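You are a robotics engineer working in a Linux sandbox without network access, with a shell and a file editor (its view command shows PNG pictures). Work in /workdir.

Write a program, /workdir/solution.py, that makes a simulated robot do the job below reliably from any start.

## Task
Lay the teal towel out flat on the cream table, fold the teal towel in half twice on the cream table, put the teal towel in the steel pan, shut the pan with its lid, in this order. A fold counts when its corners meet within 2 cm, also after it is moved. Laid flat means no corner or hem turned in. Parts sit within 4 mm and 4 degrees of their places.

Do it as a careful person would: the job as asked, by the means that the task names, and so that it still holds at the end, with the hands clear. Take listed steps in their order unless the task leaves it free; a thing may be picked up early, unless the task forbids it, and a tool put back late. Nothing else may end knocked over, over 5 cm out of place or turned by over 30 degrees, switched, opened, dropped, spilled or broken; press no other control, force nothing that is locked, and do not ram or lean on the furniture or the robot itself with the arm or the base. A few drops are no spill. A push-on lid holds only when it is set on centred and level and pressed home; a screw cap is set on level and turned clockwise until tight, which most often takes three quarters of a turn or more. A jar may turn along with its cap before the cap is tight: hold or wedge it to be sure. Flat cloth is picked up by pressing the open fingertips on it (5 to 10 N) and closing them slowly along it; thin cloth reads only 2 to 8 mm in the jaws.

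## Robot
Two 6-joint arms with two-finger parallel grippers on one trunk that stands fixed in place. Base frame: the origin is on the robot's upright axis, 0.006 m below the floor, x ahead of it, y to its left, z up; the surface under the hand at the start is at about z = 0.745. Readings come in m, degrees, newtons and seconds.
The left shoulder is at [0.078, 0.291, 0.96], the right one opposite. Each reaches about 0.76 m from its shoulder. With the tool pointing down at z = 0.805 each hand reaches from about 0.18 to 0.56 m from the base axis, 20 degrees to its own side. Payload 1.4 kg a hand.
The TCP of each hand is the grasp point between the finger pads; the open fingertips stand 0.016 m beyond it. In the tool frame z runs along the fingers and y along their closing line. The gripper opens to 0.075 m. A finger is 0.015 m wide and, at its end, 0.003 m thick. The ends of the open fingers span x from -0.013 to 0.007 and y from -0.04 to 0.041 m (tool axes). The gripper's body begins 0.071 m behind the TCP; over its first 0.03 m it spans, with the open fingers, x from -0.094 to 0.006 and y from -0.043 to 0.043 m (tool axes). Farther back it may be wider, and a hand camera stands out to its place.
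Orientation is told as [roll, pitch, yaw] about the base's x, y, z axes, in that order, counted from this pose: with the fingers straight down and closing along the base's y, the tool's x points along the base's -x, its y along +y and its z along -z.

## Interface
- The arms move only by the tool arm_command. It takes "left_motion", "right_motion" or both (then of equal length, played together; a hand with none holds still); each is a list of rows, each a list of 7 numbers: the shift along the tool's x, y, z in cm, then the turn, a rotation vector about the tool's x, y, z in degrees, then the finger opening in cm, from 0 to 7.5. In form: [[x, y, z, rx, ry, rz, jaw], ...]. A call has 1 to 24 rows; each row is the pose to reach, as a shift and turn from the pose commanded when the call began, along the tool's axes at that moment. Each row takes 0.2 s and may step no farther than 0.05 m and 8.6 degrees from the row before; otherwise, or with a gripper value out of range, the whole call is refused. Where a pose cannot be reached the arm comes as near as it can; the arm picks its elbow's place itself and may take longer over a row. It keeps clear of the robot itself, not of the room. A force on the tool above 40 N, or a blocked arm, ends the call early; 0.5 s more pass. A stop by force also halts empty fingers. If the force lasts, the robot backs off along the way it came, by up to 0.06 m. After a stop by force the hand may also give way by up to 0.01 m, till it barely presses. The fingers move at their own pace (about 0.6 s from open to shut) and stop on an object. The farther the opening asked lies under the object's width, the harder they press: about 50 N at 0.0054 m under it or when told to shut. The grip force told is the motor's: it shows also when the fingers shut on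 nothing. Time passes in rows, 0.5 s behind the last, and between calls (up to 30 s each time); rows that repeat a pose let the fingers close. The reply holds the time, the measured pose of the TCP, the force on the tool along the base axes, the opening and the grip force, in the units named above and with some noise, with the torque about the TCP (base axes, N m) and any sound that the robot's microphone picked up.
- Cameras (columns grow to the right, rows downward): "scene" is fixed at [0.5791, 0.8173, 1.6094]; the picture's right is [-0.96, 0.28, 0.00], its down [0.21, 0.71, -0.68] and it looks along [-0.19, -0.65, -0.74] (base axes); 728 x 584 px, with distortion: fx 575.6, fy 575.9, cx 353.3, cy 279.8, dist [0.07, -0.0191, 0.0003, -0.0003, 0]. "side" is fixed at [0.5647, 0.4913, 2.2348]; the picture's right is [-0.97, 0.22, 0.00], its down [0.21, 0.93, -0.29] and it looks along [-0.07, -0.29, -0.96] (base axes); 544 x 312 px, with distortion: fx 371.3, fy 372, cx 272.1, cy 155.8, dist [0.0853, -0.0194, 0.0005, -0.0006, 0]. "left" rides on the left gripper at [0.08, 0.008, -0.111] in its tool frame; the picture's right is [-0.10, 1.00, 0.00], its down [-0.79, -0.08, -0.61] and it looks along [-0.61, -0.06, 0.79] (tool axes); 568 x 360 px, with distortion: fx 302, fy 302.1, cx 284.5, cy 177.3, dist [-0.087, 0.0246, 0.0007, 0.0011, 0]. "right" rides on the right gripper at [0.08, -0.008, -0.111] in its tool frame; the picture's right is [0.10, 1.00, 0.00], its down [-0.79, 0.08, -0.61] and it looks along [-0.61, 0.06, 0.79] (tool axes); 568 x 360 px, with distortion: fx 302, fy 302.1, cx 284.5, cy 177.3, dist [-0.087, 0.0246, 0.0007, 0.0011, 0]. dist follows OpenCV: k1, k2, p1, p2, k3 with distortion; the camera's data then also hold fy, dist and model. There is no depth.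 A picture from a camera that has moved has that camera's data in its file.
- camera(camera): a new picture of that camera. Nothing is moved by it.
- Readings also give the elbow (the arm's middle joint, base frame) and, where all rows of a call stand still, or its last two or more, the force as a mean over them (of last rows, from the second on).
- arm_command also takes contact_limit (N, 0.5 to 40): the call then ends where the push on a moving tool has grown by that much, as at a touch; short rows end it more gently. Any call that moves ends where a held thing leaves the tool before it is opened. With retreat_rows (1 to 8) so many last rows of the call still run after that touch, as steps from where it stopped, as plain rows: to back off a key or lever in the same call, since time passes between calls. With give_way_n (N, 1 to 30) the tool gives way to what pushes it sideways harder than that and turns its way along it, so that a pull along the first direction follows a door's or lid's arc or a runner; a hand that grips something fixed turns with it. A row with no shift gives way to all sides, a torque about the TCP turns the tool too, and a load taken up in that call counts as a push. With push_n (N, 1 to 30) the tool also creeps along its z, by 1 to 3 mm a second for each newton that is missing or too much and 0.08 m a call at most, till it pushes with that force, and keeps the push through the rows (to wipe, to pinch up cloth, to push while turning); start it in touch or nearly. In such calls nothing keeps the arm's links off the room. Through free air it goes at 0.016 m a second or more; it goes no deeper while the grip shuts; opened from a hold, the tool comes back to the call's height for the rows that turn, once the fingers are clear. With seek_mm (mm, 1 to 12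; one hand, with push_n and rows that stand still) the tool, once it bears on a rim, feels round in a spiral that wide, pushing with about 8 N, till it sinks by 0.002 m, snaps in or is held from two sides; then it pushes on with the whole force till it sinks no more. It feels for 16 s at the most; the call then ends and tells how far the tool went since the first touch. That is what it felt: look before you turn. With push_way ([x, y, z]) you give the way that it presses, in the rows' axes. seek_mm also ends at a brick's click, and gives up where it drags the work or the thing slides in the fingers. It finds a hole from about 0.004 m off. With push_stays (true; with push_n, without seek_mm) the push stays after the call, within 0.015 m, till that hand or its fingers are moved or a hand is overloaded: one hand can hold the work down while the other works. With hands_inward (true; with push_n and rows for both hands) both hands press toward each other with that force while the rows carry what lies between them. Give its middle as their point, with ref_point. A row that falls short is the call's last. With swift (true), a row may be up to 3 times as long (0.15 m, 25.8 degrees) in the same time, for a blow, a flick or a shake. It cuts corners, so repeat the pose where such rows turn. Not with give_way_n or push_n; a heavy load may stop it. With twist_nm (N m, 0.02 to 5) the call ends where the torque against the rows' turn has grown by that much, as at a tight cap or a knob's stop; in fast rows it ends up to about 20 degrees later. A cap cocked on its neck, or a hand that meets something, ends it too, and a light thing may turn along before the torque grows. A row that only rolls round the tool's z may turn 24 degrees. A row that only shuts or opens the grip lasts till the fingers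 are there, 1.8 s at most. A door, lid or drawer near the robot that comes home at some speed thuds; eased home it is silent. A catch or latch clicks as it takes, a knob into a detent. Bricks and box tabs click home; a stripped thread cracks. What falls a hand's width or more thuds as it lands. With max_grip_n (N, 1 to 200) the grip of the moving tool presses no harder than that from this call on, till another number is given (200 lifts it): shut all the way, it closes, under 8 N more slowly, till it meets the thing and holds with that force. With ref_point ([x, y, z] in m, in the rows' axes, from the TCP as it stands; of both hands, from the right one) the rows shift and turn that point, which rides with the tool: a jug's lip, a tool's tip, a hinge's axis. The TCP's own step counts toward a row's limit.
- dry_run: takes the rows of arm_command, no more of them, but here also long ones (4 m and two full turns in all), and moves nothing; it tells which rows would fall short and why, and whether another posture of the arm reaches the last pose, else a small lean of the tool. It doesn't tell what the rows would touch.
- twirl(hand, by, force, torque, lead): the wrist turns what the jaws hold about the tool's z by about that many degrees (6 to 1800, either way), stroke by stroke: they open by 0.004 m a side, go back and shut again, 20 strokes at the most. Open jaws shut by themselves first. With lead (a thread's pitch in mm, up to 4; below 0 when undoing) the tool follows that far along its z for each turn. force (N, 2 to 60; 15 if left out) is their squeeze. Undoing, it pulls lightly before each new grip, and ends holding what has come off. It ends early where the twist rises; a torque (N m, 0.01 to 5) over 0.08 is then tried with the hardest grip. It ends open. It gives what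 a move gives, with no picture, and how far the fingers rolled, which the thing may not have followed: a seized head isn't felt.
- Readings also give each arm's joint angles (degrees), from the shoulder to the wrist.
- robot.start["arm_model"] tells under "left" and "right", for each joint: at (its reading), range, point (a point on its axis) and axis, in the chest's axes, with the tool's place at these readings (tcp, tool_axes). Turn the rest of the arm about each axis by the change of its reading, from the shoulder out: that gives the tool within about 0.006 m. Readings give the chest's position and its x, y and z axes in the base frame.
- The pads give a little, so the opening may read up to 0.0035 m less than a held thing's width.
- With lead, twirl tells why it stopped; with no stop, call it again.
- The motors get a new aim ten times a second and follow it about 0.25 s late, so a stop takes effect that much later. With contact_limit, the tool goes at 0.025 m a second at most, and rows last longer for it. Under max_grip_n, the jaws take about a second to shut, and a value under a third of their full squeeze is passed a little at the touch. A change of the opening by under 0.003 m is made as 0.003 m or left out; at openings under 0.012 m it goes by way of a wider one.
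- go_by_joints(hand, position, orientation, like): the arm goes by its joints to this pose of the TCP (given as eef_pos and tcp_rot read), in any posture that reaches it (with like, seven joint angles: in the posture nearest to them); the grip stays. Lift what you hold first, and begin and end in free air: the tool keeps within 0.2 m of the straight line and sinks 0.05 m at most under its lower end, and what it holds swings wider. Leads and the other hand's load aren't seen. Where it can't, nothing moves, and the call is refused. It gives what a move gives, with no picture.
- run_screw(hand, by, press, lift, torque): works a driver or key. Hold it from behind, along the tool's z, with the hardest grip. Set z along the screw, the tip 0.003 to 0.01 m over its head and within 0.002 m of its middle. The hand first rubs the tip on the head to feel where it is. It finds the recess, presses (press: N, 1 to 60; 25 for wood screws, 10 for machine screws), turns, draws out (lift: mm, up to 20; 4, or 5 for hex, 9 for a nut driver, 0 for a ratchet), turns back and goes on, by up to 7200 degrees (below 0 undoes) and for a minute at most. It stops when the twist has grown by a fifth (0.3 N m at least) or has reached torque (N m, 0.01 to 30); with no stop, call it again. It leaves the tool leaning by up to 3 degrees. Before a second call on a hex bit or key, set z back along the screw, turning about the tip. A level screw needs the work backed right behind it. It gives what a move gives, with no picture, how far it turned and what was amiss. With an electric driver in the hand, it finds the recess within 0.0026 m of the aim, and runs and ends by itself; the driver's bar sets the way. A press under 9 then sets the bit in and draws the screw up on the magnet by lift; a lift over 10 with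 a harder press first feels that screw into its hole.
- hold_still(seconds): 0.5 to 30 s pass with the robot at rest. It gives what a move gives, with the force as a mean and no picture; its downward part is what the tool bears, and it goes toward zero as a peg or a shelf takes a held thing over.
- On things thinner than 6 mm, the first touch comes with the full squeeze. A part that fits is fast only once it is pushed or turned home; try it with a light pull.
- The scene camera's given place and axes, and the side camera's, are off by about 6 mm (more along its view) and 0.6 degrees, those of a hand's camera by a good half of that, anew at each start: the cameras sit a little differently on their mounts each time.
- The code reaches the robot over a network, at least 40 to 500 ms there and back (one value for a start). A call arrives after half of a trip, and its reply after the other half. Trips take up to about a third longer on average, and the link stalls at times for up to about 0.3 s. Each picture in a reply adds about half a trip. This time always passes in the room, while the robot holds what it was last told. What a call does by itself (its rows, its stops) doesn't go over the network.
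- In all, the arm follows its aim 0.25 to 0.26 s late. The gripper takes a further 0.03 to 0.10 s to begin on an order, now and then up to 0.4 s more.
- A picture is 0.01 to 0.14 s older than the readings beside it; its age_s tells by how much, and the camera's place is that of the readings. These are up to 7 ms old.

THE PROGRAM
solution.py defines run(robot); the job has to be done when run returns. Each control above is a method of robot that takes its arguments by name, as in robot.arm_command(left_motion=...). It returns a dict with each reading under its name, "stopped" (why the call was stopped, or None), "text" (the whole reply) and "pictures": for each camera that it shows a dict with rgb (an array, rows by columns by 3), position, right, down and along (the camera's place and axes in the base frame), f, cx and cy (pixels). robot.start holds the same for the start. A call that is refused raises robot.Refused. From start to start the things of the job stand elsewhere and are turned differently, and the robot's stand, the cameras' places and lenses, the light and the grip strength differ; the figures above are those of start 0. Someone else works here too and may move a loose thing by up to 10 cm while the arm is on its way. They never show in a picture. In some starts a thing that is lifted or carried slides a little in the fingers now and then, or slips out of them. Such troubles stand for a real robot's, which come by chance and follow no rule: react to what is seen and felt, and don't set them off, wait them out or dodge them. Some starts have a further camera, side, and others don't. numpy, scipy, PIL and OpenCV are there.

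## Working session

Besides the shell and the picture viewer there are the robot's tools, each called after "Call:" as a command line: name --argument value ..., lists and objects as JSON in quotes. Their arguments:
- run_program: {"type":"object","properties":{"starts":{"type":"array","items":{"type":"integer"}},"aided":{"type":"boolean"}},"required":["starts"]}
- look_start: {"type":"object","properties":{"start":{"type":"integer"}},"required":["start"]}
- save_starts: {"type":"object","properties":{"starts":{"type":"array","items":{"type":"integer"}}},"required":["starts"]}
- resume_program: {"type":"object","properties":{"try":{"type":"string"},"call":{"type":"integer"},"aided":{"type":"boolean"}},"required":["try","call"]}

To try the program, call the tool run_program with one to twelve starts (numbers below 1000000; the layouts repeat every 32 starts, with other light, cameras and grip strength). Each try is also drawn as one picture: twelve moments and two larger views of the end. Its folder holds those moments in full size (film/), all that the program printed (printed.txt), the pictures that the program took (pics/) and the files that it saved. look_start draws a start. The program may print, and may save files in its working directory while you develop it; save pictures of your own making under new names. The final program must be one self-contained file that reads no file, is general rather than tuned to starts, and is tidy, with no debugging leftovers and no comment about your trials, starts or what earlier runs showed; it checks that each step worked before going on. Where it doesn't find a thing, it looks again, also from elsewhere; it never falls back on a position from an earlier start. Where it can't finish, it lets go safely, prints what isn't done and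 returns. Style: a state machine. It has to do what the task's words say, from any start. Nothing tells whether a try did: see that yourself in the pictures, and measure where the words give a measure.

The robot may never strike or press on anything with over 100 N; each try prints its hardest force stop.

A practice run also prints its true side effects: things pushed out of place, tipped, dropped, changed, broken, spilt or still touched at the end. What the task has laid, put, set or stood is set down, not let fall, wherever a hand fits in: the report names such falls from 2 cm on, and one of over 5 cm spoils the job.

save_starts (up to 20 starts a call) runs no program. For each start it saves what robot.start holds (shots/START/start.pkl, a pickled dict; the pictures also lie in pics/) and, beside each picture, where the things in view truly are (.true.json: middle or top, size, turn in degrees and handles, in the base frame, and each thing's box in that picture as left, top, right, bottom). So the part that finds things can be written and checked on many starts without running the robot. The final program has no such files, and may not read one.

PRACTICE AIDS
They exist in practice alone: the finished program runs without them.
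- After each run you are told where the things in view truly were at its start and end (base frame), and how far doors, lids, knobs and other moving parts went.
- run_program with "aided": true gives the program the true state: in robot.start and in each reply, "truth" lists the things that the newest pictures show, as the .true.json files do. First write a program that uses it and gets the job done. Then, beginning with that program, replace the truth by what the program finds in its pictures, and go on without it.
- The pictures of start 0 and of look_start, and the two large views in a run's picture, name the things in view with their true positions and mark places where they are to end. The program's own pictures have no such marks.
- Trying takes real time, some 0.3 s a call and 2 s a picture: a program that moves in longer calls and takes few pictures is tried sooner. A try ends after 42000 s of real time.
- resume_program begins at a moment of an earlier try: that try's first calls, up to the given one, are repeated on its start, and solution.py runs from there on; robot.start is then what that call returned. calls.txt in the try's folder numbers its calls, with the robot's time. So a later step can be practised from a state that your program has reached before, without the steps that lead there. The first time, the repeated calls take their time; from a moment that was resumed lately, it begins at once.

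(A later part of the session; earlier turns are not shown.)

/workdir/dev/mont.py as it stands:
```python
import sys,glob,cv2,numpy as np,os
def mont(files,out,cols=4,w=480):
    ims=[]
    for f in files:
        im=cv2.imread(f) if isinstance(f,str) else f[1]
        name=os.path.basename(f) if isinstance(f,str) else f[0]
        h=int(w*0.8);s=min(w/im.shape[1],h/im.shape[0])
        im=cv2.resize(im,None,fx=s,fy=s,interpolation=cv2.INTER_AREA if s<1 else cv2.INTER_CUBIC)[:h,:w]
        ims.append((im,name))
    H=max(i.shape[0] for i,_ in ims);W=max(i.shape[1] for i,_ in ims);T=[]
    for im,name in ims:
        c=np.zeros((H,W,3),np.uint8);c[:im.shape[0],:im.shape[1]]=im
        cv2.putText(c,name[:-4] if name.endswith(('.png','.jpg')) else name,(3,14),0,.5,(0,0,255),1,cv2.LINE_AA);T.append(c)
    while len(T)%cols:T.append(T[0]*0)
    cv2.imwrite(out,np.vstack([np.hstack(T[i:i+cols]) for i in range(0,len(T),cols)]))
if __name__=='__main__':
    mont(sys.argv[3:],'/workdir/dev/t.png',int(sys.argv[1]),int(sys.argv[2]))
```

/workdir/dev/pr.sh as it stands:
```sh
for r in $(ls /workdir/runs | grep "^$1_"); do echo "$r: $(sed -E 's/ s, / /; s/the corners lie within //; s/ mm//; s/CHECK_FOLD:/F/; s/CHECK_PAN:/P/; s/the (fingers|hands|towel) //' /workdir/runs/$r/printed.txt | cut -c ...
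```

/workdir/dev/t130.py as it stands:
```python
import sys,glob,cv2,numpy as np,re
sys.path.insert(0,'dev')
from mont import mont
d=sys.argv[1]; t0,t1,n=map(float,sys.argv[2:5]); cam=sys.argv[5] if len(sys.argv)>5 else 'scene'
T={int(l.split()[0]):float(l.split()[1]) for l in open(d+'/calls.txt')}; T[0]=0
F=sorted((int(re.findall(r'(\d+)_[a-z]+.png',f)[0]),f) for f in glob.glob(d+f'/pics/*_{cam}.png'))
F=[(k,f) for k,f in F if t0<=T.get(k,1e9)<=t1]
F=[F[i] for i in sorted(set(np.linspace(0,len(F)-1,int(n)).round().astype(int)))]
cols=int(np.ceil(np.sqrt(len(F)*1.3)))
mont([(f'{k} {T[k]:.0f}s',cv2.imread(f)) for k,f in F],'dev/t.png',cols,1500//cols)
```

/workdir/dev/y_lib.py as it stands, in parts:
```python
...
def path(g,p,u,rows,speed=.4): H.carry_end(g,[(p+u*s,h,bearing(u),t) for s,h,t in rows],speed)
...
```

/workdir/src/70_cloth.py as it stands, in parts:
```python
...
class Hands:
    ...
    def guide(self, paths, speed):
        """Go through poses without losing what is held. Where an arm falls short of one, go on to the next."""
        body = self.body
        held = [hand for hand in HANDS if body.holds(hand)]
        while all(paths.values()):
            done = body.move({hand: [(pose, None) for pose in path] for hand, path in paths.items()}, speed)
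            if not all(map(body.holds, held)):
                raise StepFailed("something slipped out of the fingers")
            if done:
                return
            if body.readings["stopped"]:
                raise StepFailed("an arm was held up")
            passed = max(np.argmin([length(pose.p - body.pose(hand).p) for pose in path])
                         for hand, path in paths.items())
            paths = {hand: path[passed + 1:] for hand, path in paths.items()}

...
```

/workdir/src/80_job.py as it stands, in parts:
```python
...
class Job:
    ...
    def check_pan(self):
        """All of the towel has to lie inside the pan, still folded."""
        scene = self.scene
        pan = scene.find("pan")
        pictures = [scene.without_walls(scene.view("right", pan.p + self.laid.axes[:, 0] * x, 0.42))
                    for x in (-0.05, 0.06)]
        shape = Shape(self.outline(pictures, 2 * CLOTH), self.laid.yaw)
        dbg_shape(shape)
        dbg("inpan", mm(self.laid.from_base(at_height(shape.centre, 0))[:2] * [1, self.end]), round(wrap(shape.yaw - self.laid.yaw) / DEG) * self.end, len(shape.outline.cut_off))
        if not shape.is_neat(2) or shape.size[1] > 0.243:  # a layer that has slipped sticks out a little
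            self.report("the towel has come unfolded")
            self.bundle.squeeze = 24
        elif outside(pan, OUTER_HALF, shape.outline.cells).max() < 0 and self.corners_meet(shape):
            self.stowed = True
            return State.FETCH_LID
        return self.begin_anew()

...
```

View /workdir/dev/t.png

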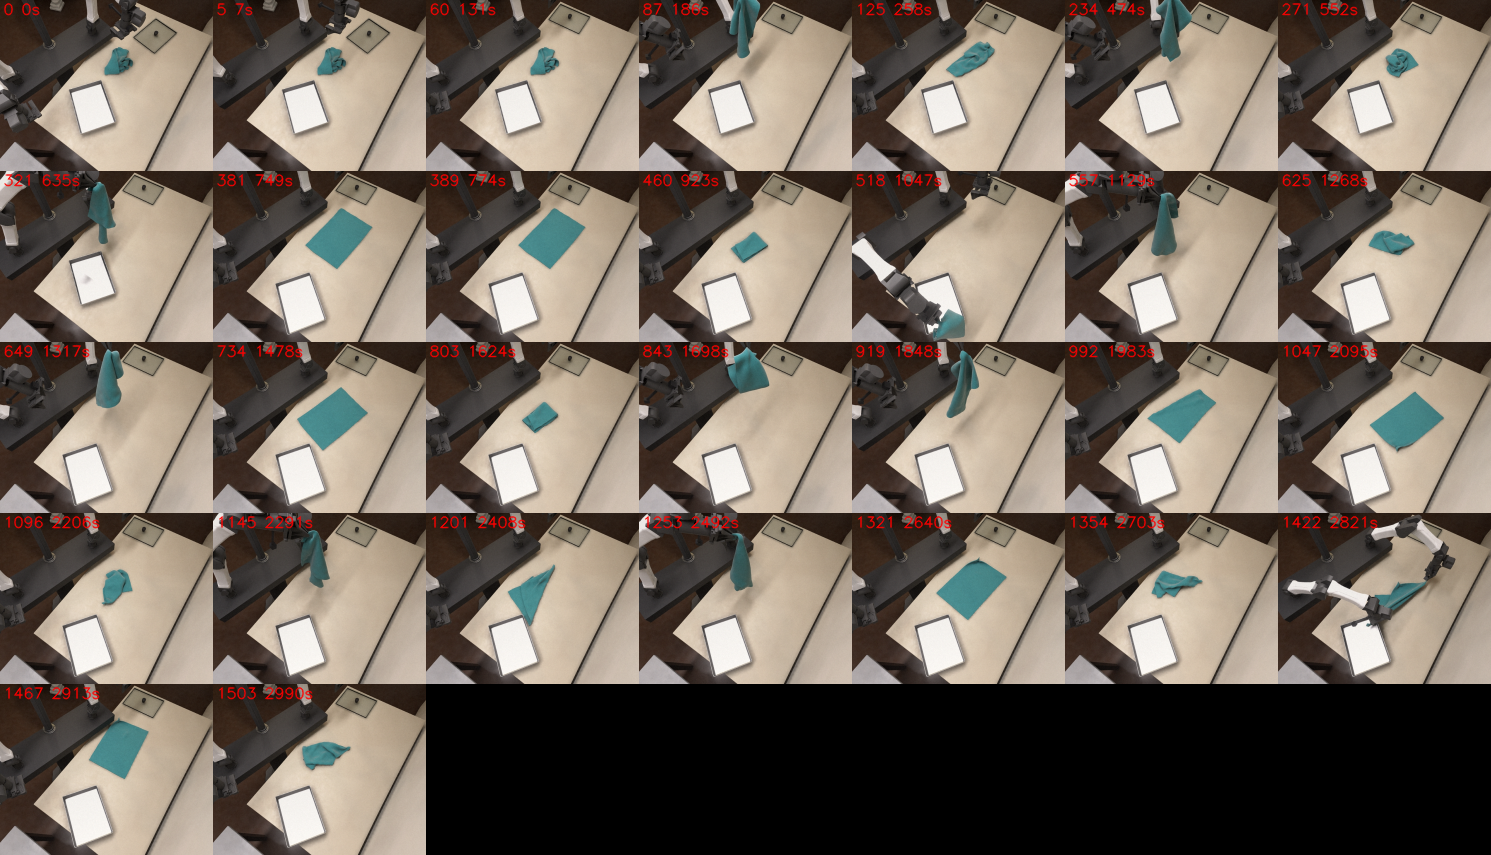

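```bash
cd /workdir; cat runs/124_start2009/pics/1321_scene.json; ls runs/124_start2009/pics/ | grep png | sort -n | awk -F_ '$1>1280 && $1<1500' | tr '\n' ' '; python3 dev/t130.py runs/124_start2009 2560 2720 20 '*'; cat src/50_body.py
```

```text
{"position": [0.7245, -0.1914, 1.7905], "right": [0.662, 0.7495, 0.0], "down": [0.6798, -0.6005, -0.421], "along": [-0.3155, 0.2787, -0.9071], "f": 545.3, "cx": 353.3, "cy": 279.8, "fy": 545.6, "dist": [0.07, -0.0191, 0.0003, -0.0003, 0], "model": "radial", "age_s": 0.039}1284_left.png 1285_right.png 1286_scene.png 1290_left.png 1292_left.png 1311_scene.png 1313_left.png 1315_right.png 1321_scene.png 1323_left.png 1325_right.png 1327_left.png 1339_right.png 1341_right.png 1352_scene.png 1354_scene.png 1356_left.png 1358_right.png 1361_left.png 1375_scene.png 1376_right.png 1381_right.png 1383_right.png 1395_right.png 1420_left.png 1421_right.png 1422_scene.png 1426_left.png 1428_left.png 1449_scene.png 1451_left.png 1453_right.png 1455_left.png 1457_left.png 1459_left.png 1461_left.png 1467_scene.png 1469_left.png 1471_right.png 1473_left.png 1475_left.png 1477_left.png 1479_left.png 1481_left.png 

# ---------------------------------------------------------------- moving the arms

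class StepFailed(Exception):
    """A step didn't work; the state machine looks again and retries."""


# The joints after the swing, for an arm that is drawn in and looks ahead.
WATCHING = np.array([-35, 115, 62, 0, 0]) * DEG


def tool_axes(yaw, lean=0.0, tilt=0.0):
    """Fingers down and closing across the heading yaw; lean points them ahead, tilt to the left."""
    return turn(UP * yaw) @ turn([tilt, 0.0, 0.0]) @ turn([0.0, -lean, 0.0]) @ TOOL_DOWN


def rest_posture(hand, swing):
    """The arm drawn in, its hand high, swung outward by that angle."""
    return np.array([SIDE[hand] * swing, -8 * DEG, 102 * DEG, 80 * DEG, 0.0, 0.0])


def tip_pose(point, axes):
    """The pose that has the middle of the fingertips at the point."""
    return Pose(np.asarray(point, float) - axes @ TIP, axes)


def deck_gap(pose):
    """How far an open hand is from the deck that carries the arms."""
    balls = np.vstack([HAND_BALLS, OPEN_FINGER_BALLS])
    return box_gap(pose.to_base(balls[:, :3]), balls[:, 3], DECK)


def arms_gap(postures):
    return ball_gap(*(arm_balls(hand, postures[hand]) for hand in HANDS))


class Body:
    """The robot's controls, in true poses: the calibration is applied both ways."""

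    ROW_SHIFT, ROW_TURN, ROWS_A_CALL = 0.047, 8.2 * DEG, 24
    LAG_SHIFT, LAG_TURN = 0.004, 0.6 * DEG
    EMPTY = 0.0012

    def __init__(self, robot):
        self.robot = robot
        self.readings = robot.start
        self.aim = {hand: self.read_pose(hand) for hand in HANDS}
        self.jaw = {hand: min(self.opening(hand), JAW_OPEN) for hand in HANDS}
        self.rest_joints = {hand: list(robot.start[hand + "_joint angles"]) for hand in HANDS}
        self.lenses = {name: Picture(name, robot.start["pictures"][name]) for name in HANDS + ("scene",)}
        self.calibration = Calibration({hand: self.aim[hand].inverse() @ self.lenses[hand].told for hand in HANDS})

    def read_pose(self, hand):
        spin = Rotation.from_euler("xyz", self.readings[hand + "_tcp_rot"], degrees=True).as_matrix()
        return Pose(np.array(self.readings[hand + "_eef_pos"], float), spin @ TOOL_DOWN)

    def opening(self, hand):
        return float(self.readings[hand + "_opening"])

    def holds(self, hand):
        return self.jaw[hand] < self.EMPTY < self.opening(hand)

    def pose(self, hand):
        return self.calibration.true_pose(hand, posture_for(hand, self.read_pose(hand)))

    def tip(self, hand):
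        return self.pose(hand).to_base(TIP)

    def yaw(self, hand):
        """The yaw that the hand would have if it were stood upright."""
        axes = self.aimed_pose(hand).axes
        lean = np.cross(axes[:, 2], -UP)
        return bearing(-turn(unit(lean) * np.arccos(np.clip(-axes[2, 2], -1, 1))) @ axes[:, 0])

    def posture(self, hand):
        return posture_for(hand, self.pose(hand))

    def aimed_pose(self, hand):
        return self.calibration.true_pose(hand, posture_for(hand, self.aim[hand]))

    def aimed_posture(self, hand):
        return posture_for(hand, self.aimed_pose(hand))

    def reaches(self, hand, pose, margin=3 * DEG):
        """Within the joints' ranges and clear of the robot's trunk and of the arm's own links."""
        posture = self.calibration.read_posture(hand, pose)
        if slack(posture) < margin:
            return False
        balls = arm_balls(hand, posture + self.calibration.joint_errors[hand])
        own, upper = balls[:len(HAND_BALLS)], balls[len(HAND_BALLS):len(HAND_BALLS) + 6]
        return min(deck_gap(pose), box_gap(balls[:, :3], balls[:, 3], MAST), ball_gap(own, upper)) > 0.012

    def has_room(self, hand, pose):
        """Clear of the other arm, unless that one is free to make way."""
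        other = OTHER[hand]
        return (not self.holds(other)
                or arms_gap({hand: posture_for(hand, pose), other: self.aimed_posture(other)}) > 0.02)

    def reaching_pose(self, hand, point, axes):
        """The fingertips at the point, the hand tipped away from its shoulder no more than it needs to get there."""
        hinge = unit(np.cross(point - SHOULDER[hand], UP))
        for angle in sorted(np.arange(-39, 106, 3) * DEG, key=abs):
            pose = tip_pose(point, turn(angle * hinge) @ axes)
            if self.reaches(hand, pose):
                return pose
        raise StepFailed("a place is out of reach")

    def as_read(self, hand, pose):
        """What to ask of the robot for a true pose."""
        posture = self.calibration.read_posture(hand, pose)
        if slack(np.r_[posture[:5], 0.0]) < 0:
            with suppress(StepFailed):
                posture = self.calibration.read_posture(hand, self.reaching_pose(hand, pose.to_base(TIP), pose.axes))
        return forward(hand, np.clip(posture, POSTURE_LOW, POSTURE_HIGH))[0]

    def look(self, name):
        picture = Picture(name, self.robot.camera(camera=name)["pictures"][name])
        if name in HANDS:
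            picture.posture = posture_for(name, picture.told @ self.calibration.mounts[name].inverse())
        picture.camera = self.calibration.camera(picture)
        for hand in HANDS:
            if hand != name:
                picture.hide_balls(arm_balls(hand, self.posture(hand)))
            picture.hide_fingers(self.pose(hand), self.opening(hand))
        for box in (DECK, MAST):
            picture.hide_hull(box_corners(box, 12))
        return picture

    def move(self, paths, speed=1.0, **options):
        """As play, for paths that end in free air, where the readings show what the aim truly is."""
        done = self.play(paths, speed, **options)
        for hand in paths:
            read, aim = self.read_pose(hand), self.aim[hand]
            shift, twist = aim.p - read.p, turn_vector(read.axes.T @ aim.axes)
            self.aim[hand] = Pose(read.p + unit(shift) * min(length(shift), self.LAG_SHIFT),
                                  read.axes @ turn(unit(twist) * min(length(twist), self.LAG_TURN)))
        return done

    def play(self, paths, speed=1.0, **options):
        """Go through lists of (pose, jaw) for each hand; None keeps either. False if stopped on the way."""
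        rows = {hand: [(self.aim[hand], self.jaw[hand])] for hand in paths}
        for leg in zip(*paths.values()):
            ends, count = {}, 1
            for hand, (pose, jaw) in zip(paths, leg):
                start, start_jaw = rows[hand][-1]
                end = start if pose is None else self.as_read(hand, pose)
                ends[hand] = (start, end, start_jaw, start_jaw if jaw is None else jaw)
                count = max(count, int(np.ceil(length(end.p - start.p) / (self.ROW_SHIFT * speed))),
                            int(np.ceil(length(turn_vector(start.axes.T @ end.axes)) / (self.ROW_TURN * speed ** 0.5))))
            for hand, (start, end, start_jaw, end_jaw) in ends.items():
                rows[hand] += [(start.towards(end, share), start_jaw + share * (end_jaw - start_jaw))
                               for share in np.arange(1, count + 1) / count]
        total = len(next(iter(rows.values())))
        return all(self.send({hand: rows[hand][first:first + self.ROWS_A_CALL] for hand in rows}, options)
                   for first in range(1, total, self.ROWS_A_CALL))

    def send(self, rows, options):
        motions = {}
        for hand in rows:
            back = self.aim[hand].inverse()
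            motions[hand + "_motion"] = [
                np.r_[100 * (back @ pose).p, turn_vector((back @ pose).axes) / DEG, np.clip(100 * jaw, 0, 7.5)].tolist()
                for pose, jaw in rows[hand]]
        try:
            self.readings = self.robot.arm_command(**motions, **options)
        except self.robot.Refused as refusal:
            raise StepFailed(f"a move was refused: {refusal}") from refusal
        stopped = self.readings["stopped"] or "out of reach" in self.readings["text"]
        for hand in rows:
            if stopped:
                self.take_up_aim(hand, [(self.aim[hand], self.jaw[hand])] + rows[hand])
            else:
                self.aim[hand], self.jaw[hand] = rows[hand][-1]
        return not stopped

    def take_up_aim(self, hand, rows):
        """After a stop the aim lies on the rows' line, as far along as the tool got."""
        read = self.read_pose(hand)
        passed = [(a.towards(b, share), jaw) for (a, _), (b, jaw) in zip(rows, rows[1:])
                  for share in np.linspace(0, 1, 21)]
        pose, self.jaw[hand] = min(
            passed, key=lambda row: length(row[0].p - read.p) + 0.05 * np.linalg.norm(row[0].axes - read.axes))
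        self.aim[hand] = read if "measured" in self.readings["text"] or length(pose.p - read.p) > 0.008 else pose

    def sink(self, hand, pose, jaw, heights):
        """Come down to a pose step by step, each step making up for what the last one missed sideways."""
        offset = np.zeros(3)
        for index, height in enumerate(heights):
            if not self.play({hand: [(pose.shifted(offset + UP * height), jaw)]}, 0.25 if index else 0.7):
                raise StepFailed("a hand was held up on its way down")
            offset = np.clip(offset + 0.8 * at_height(pose.p - self.pose(hand).p, 0.0), -0.012, 0.012)

    def wait(self, seconds):
        self.readings = self.robot.hold_still(seconds=seconds)

    def route(self, goals):
        """Postures on the way to these, joint by joint; None if the robot would be in its own way."""
        now = {hand: self.aimed_posture(hand) for hand in HANDS}
        count = max(1, int(np.ceil(max(np.abs(goals[hand] - now[hand]).max() for hand in goals) / (14 * DEG))))
        steps = [{hand: now[hand] + share * (goals[hand] - now[hand]) for hand in goals}
                 for share in np.arange(1, count + 1) / count]
        return steps if all(arms_gap({**now, **step}) > min(0.01, arms_gap(now) - 0.002) for step in steps) else None

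    def travel(self, goals, jaw=None, speed=1.0):
        """Go through free air to a posture for each hand, and make sure of getting there."""
        steps = self.route(goals)
        if steps is None:
            for hand in itertools.filterfalse(self.holds, HANDS):
                self.follow(self.route({hand: rest_posture(hand, 10 * DEG)}) or [], None, speed)
            steps = self.route(goals)
        if steps is None or not self.follow(steps, jaw, speed):
            raise StepFailed("an arm was held up on its way")
        for _ in range(3):
            astray = [hand for hand in goals if length(self.pose(hand).p - forward(hand, goals[hand])[0].p) > 0.012]
            if not astray:
                return
            self.follow([{hand: goals[hand] for hand in astray}], jaw, speed)
        raise StepFailed("a hand didn't reach its place")

    def go_to(self, hand, pose, jaw=None):
        self.travel({hand: posture_for(hand, self.reaching_pose(hand, pose.to_base(TIP), pose.axes))}, jaw)

    def draw_in(self, hand):
        """Bring an empty hand to rest, if need be by the robot's own way."""
        posture = rest_posture(hand, 15 * DEG)
        try:
            self.travel({hand: posture}, JAW_OPEN)
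        except StepFailed:
            pose = forward(hand, posture)[0]
            with suppress(self.robot.Refused):
                self.readings = self.robot.go_by_joints(
                    hand=hand, position=pose.p.tolist(), like=self.rest_joints[hand],
                    orientation=Rotation.from_matrix(pose.axes @ TOOL_DOWN).as_euler("xyz", degrees=True).tolist())
                self.aim[hand] = self.read_pose(hand)

    def follow(self, steps, jaw, speed):
        paths = {}
        for hand in steps[0] if steps else ():
            floor = min(self.aimed_pose(hand).p[2], forward(hand, steps[-1][hand])[0].p[2])
            poses = [forward(hand, step[hand])[0] for step in steps]
            paths[hand] = [(pose.shifted(UP * max(0.0, floor - pose.p[2])), jaw) for pose in poses]
        return not paths or self.move(paths, speed)
```

View /workdir/dev/t.png

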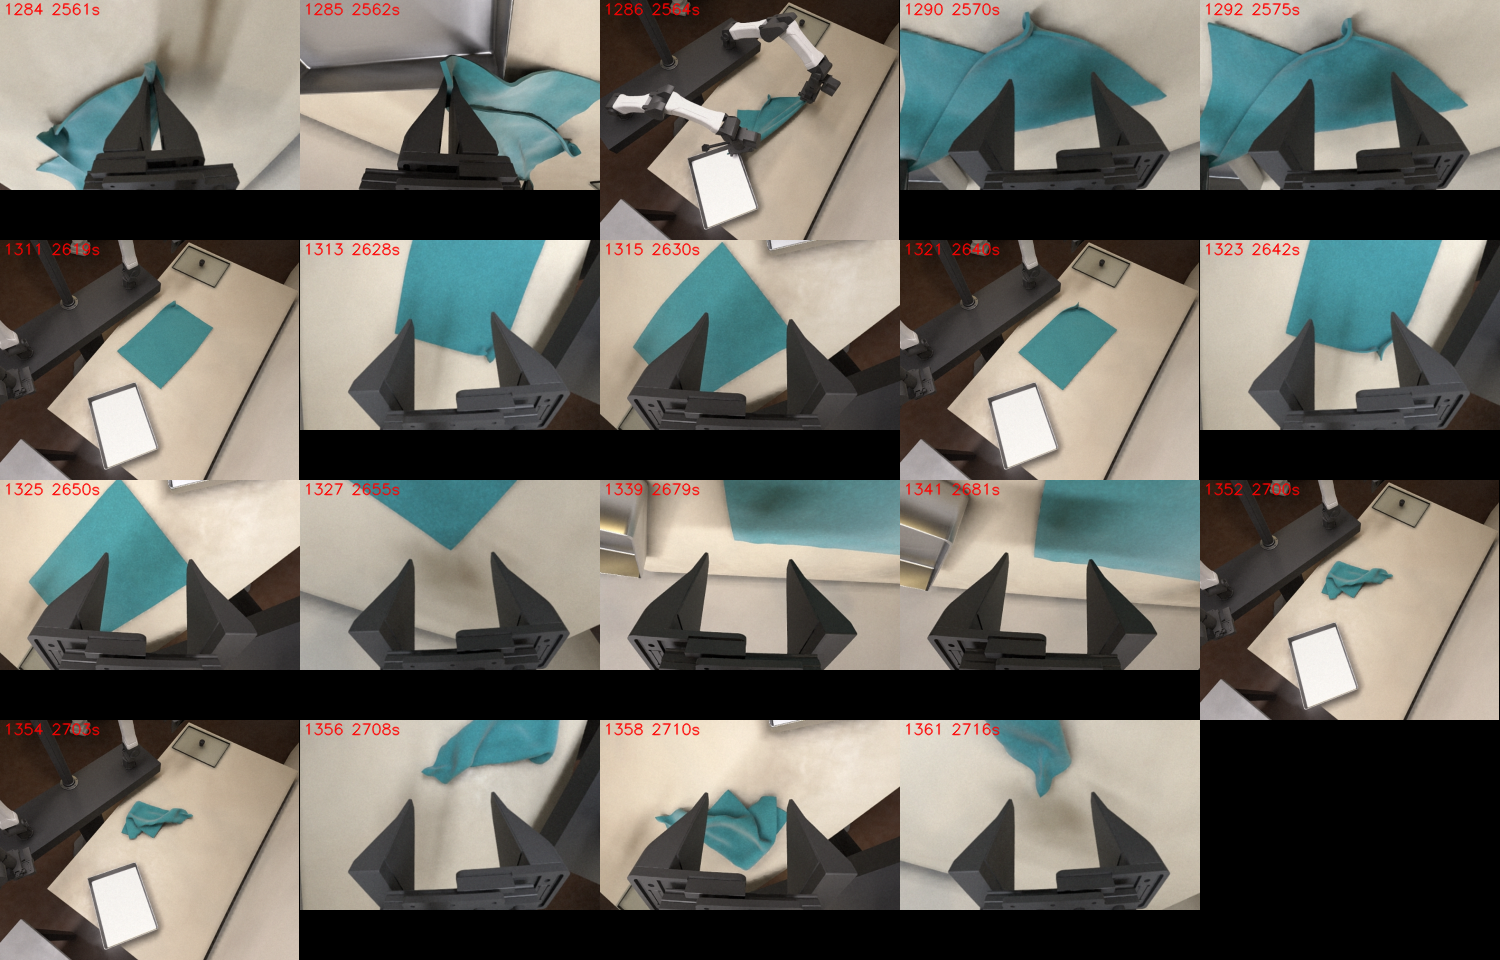

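```bash
cd /workdir; cat > dev/crop.py <<'E'
import sys,cv2,numpy as np
sys.path.insert(0,'dev')
from mont import mont
d=sys.argv[1]; L=[]
for a in sys.argv[2:]:
    n,x,y,r=a.split(','); x,y,r=int(x),int(y),int(r)
    im=cv2.imread(f'{d}/pics/{n}.png'); im=cv2.copyMakeBorder(im,r,r,r,r,0)
    L.append((n,im[y+r//5:y+2*r-r//5,x:x+2*r]))
mont(L,'dev/t.png',min(3,len(L)),480)
E
python3 dev/crop.py runs/124_start2009 1290_left,245,50,60 1292_left,250,55,60 1313_left,355,215,45 1323_left,340,210,45 1285_right,510,270,50 1284_left,105,245,60; cp dev/t.png dev/t1.png; python3 dev/t130.py runs/124_start2009 1960 2260 35 '*'
```

```text
(no output)
```

View /workdir/dev/t1.png

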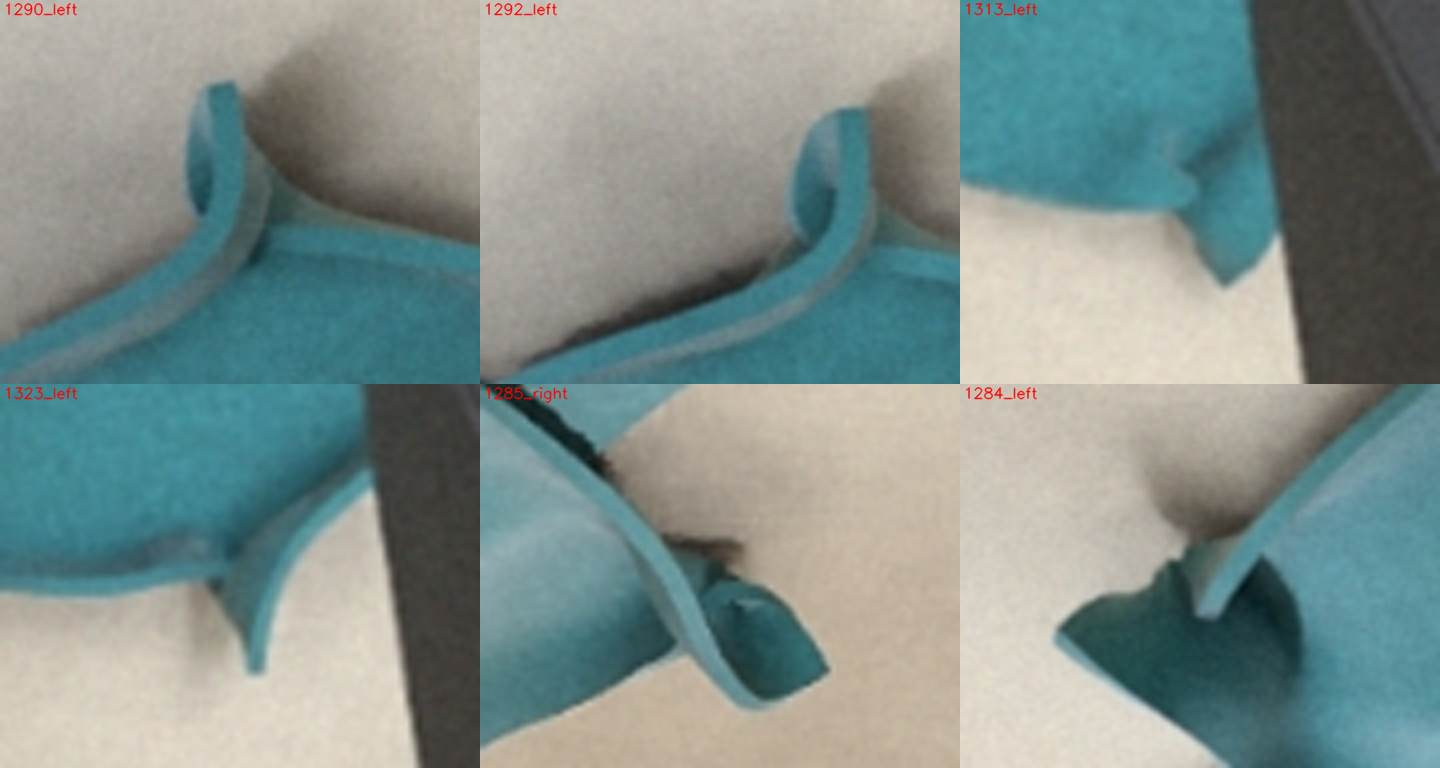

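View /workdir/dev/t.png

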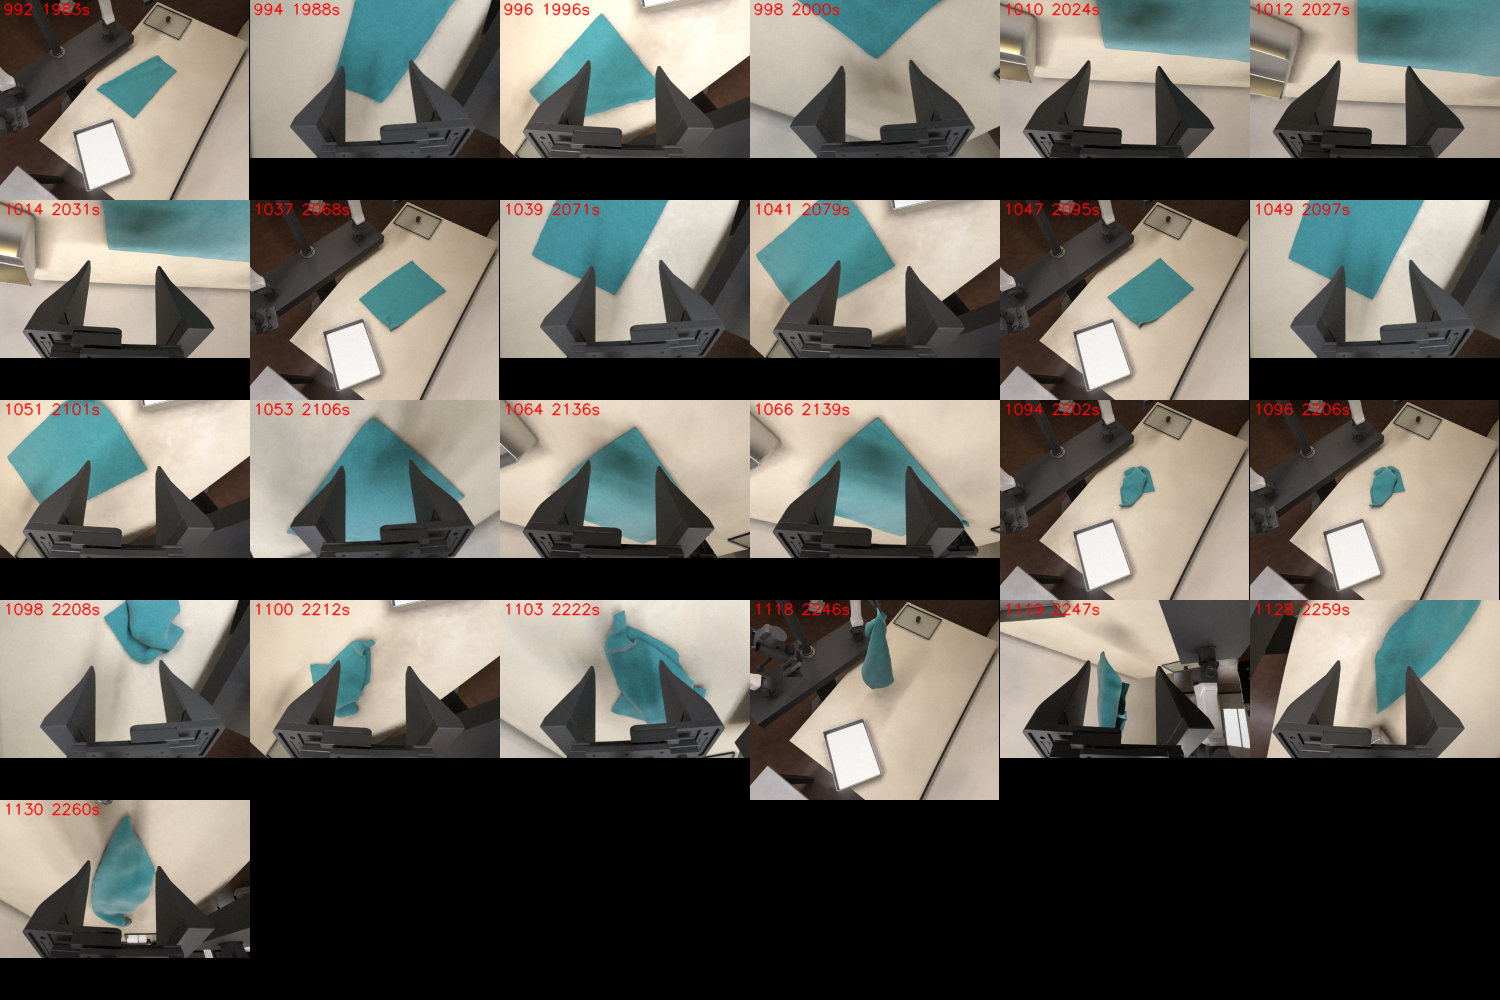

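```bash
cd /workdir; python3 dev/t130.py runs/124_start2007 150 2130 48; cp dev/t.png dev/t1.png; python3 dev/t130.py runs/124_start2007 2250 4600 48; for s in 0 1 2 3 4 5 6 10 11; do d=runs/124_start$((2000+s)); echo "$s: $(tail -1 $d/calls.txt | cut -d' ' -f2) | $(sed 's/the corners lie within //; s/ s, / /; s/something slipped out of the fingers/slip/; s/the towel has come //; s/CHECK_//; s/ mm//' $d/printed.txt | tr '\n' ';')"; done
```

```text
0: 1158.9 | 447 TAKE_TAIL: slip;881 FOLD: 18;926 FOLD: 19;997 PAN: 19;
1: 1343.3 | 108 CLEAR_SITE: slip;172 CLEAR_SITE: the fingers missed the lid's knob;320 TAKE_TAIL: slip;588 LAY_OUT: the hands don't hold a long side;1086 FOLD: 9;1159 PAN: 13;
2: 726.5 | 429 FOLD: 14;474 STOW: the fingers didn't get hold of all layers;504 FOLD: 10;573 PAN: 19;
3: 767.0 | 420 FOLD: 14;469 FOLD: 14;539 PAN: 14;602 SHUT_PAN: the fingers missed the lid's knob;
4: 656.5 | 409 FOLD: 14;481 PAN: 19;
5: 2350.2 | 820 FOLD_AGAIN: the towel lies out of reach for the second fold;852 FOLD_AGAIN: the towel lies out of reach for the second fold;981 FOLD_ONCE: the towel isn't where it was expected;1217 FOLD: 17;1269 STOW: the fingers didn't get hold of all layers;1305 FOLD: 18;1380 PAN: 20;1773 LAY_OUT: slip;2100 FOLD: 13;2176 PAN: 19;
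6: 2469.6 | 84 CLEAR_SITE: the fingers missed the lid's knob;584 FOLD: 18;622 STOW: the fingers didn't get hold of all layers;660 FOLD: 18;730 PAN: 21;1135 TAKE_TAIL: slip;1488 FOLD: 18;1556 PAN: 36;2122 FOLD: 14;2160 STOW: the fingers didn't get hold of all layers;2198 FOLD: 13;2271 PAN: 19;
10: 962.0 | 613 FOLD: 19;665 STOW: the fingers didn't get hold of all layers;695 FOLD: 15;768 PAN: 16;791 FETCH_LID: the fingers missed the lid's knob;
11: 712.8 | 446 FOLD: 13;493 FOLD: 12;565 PAN: 14;
```

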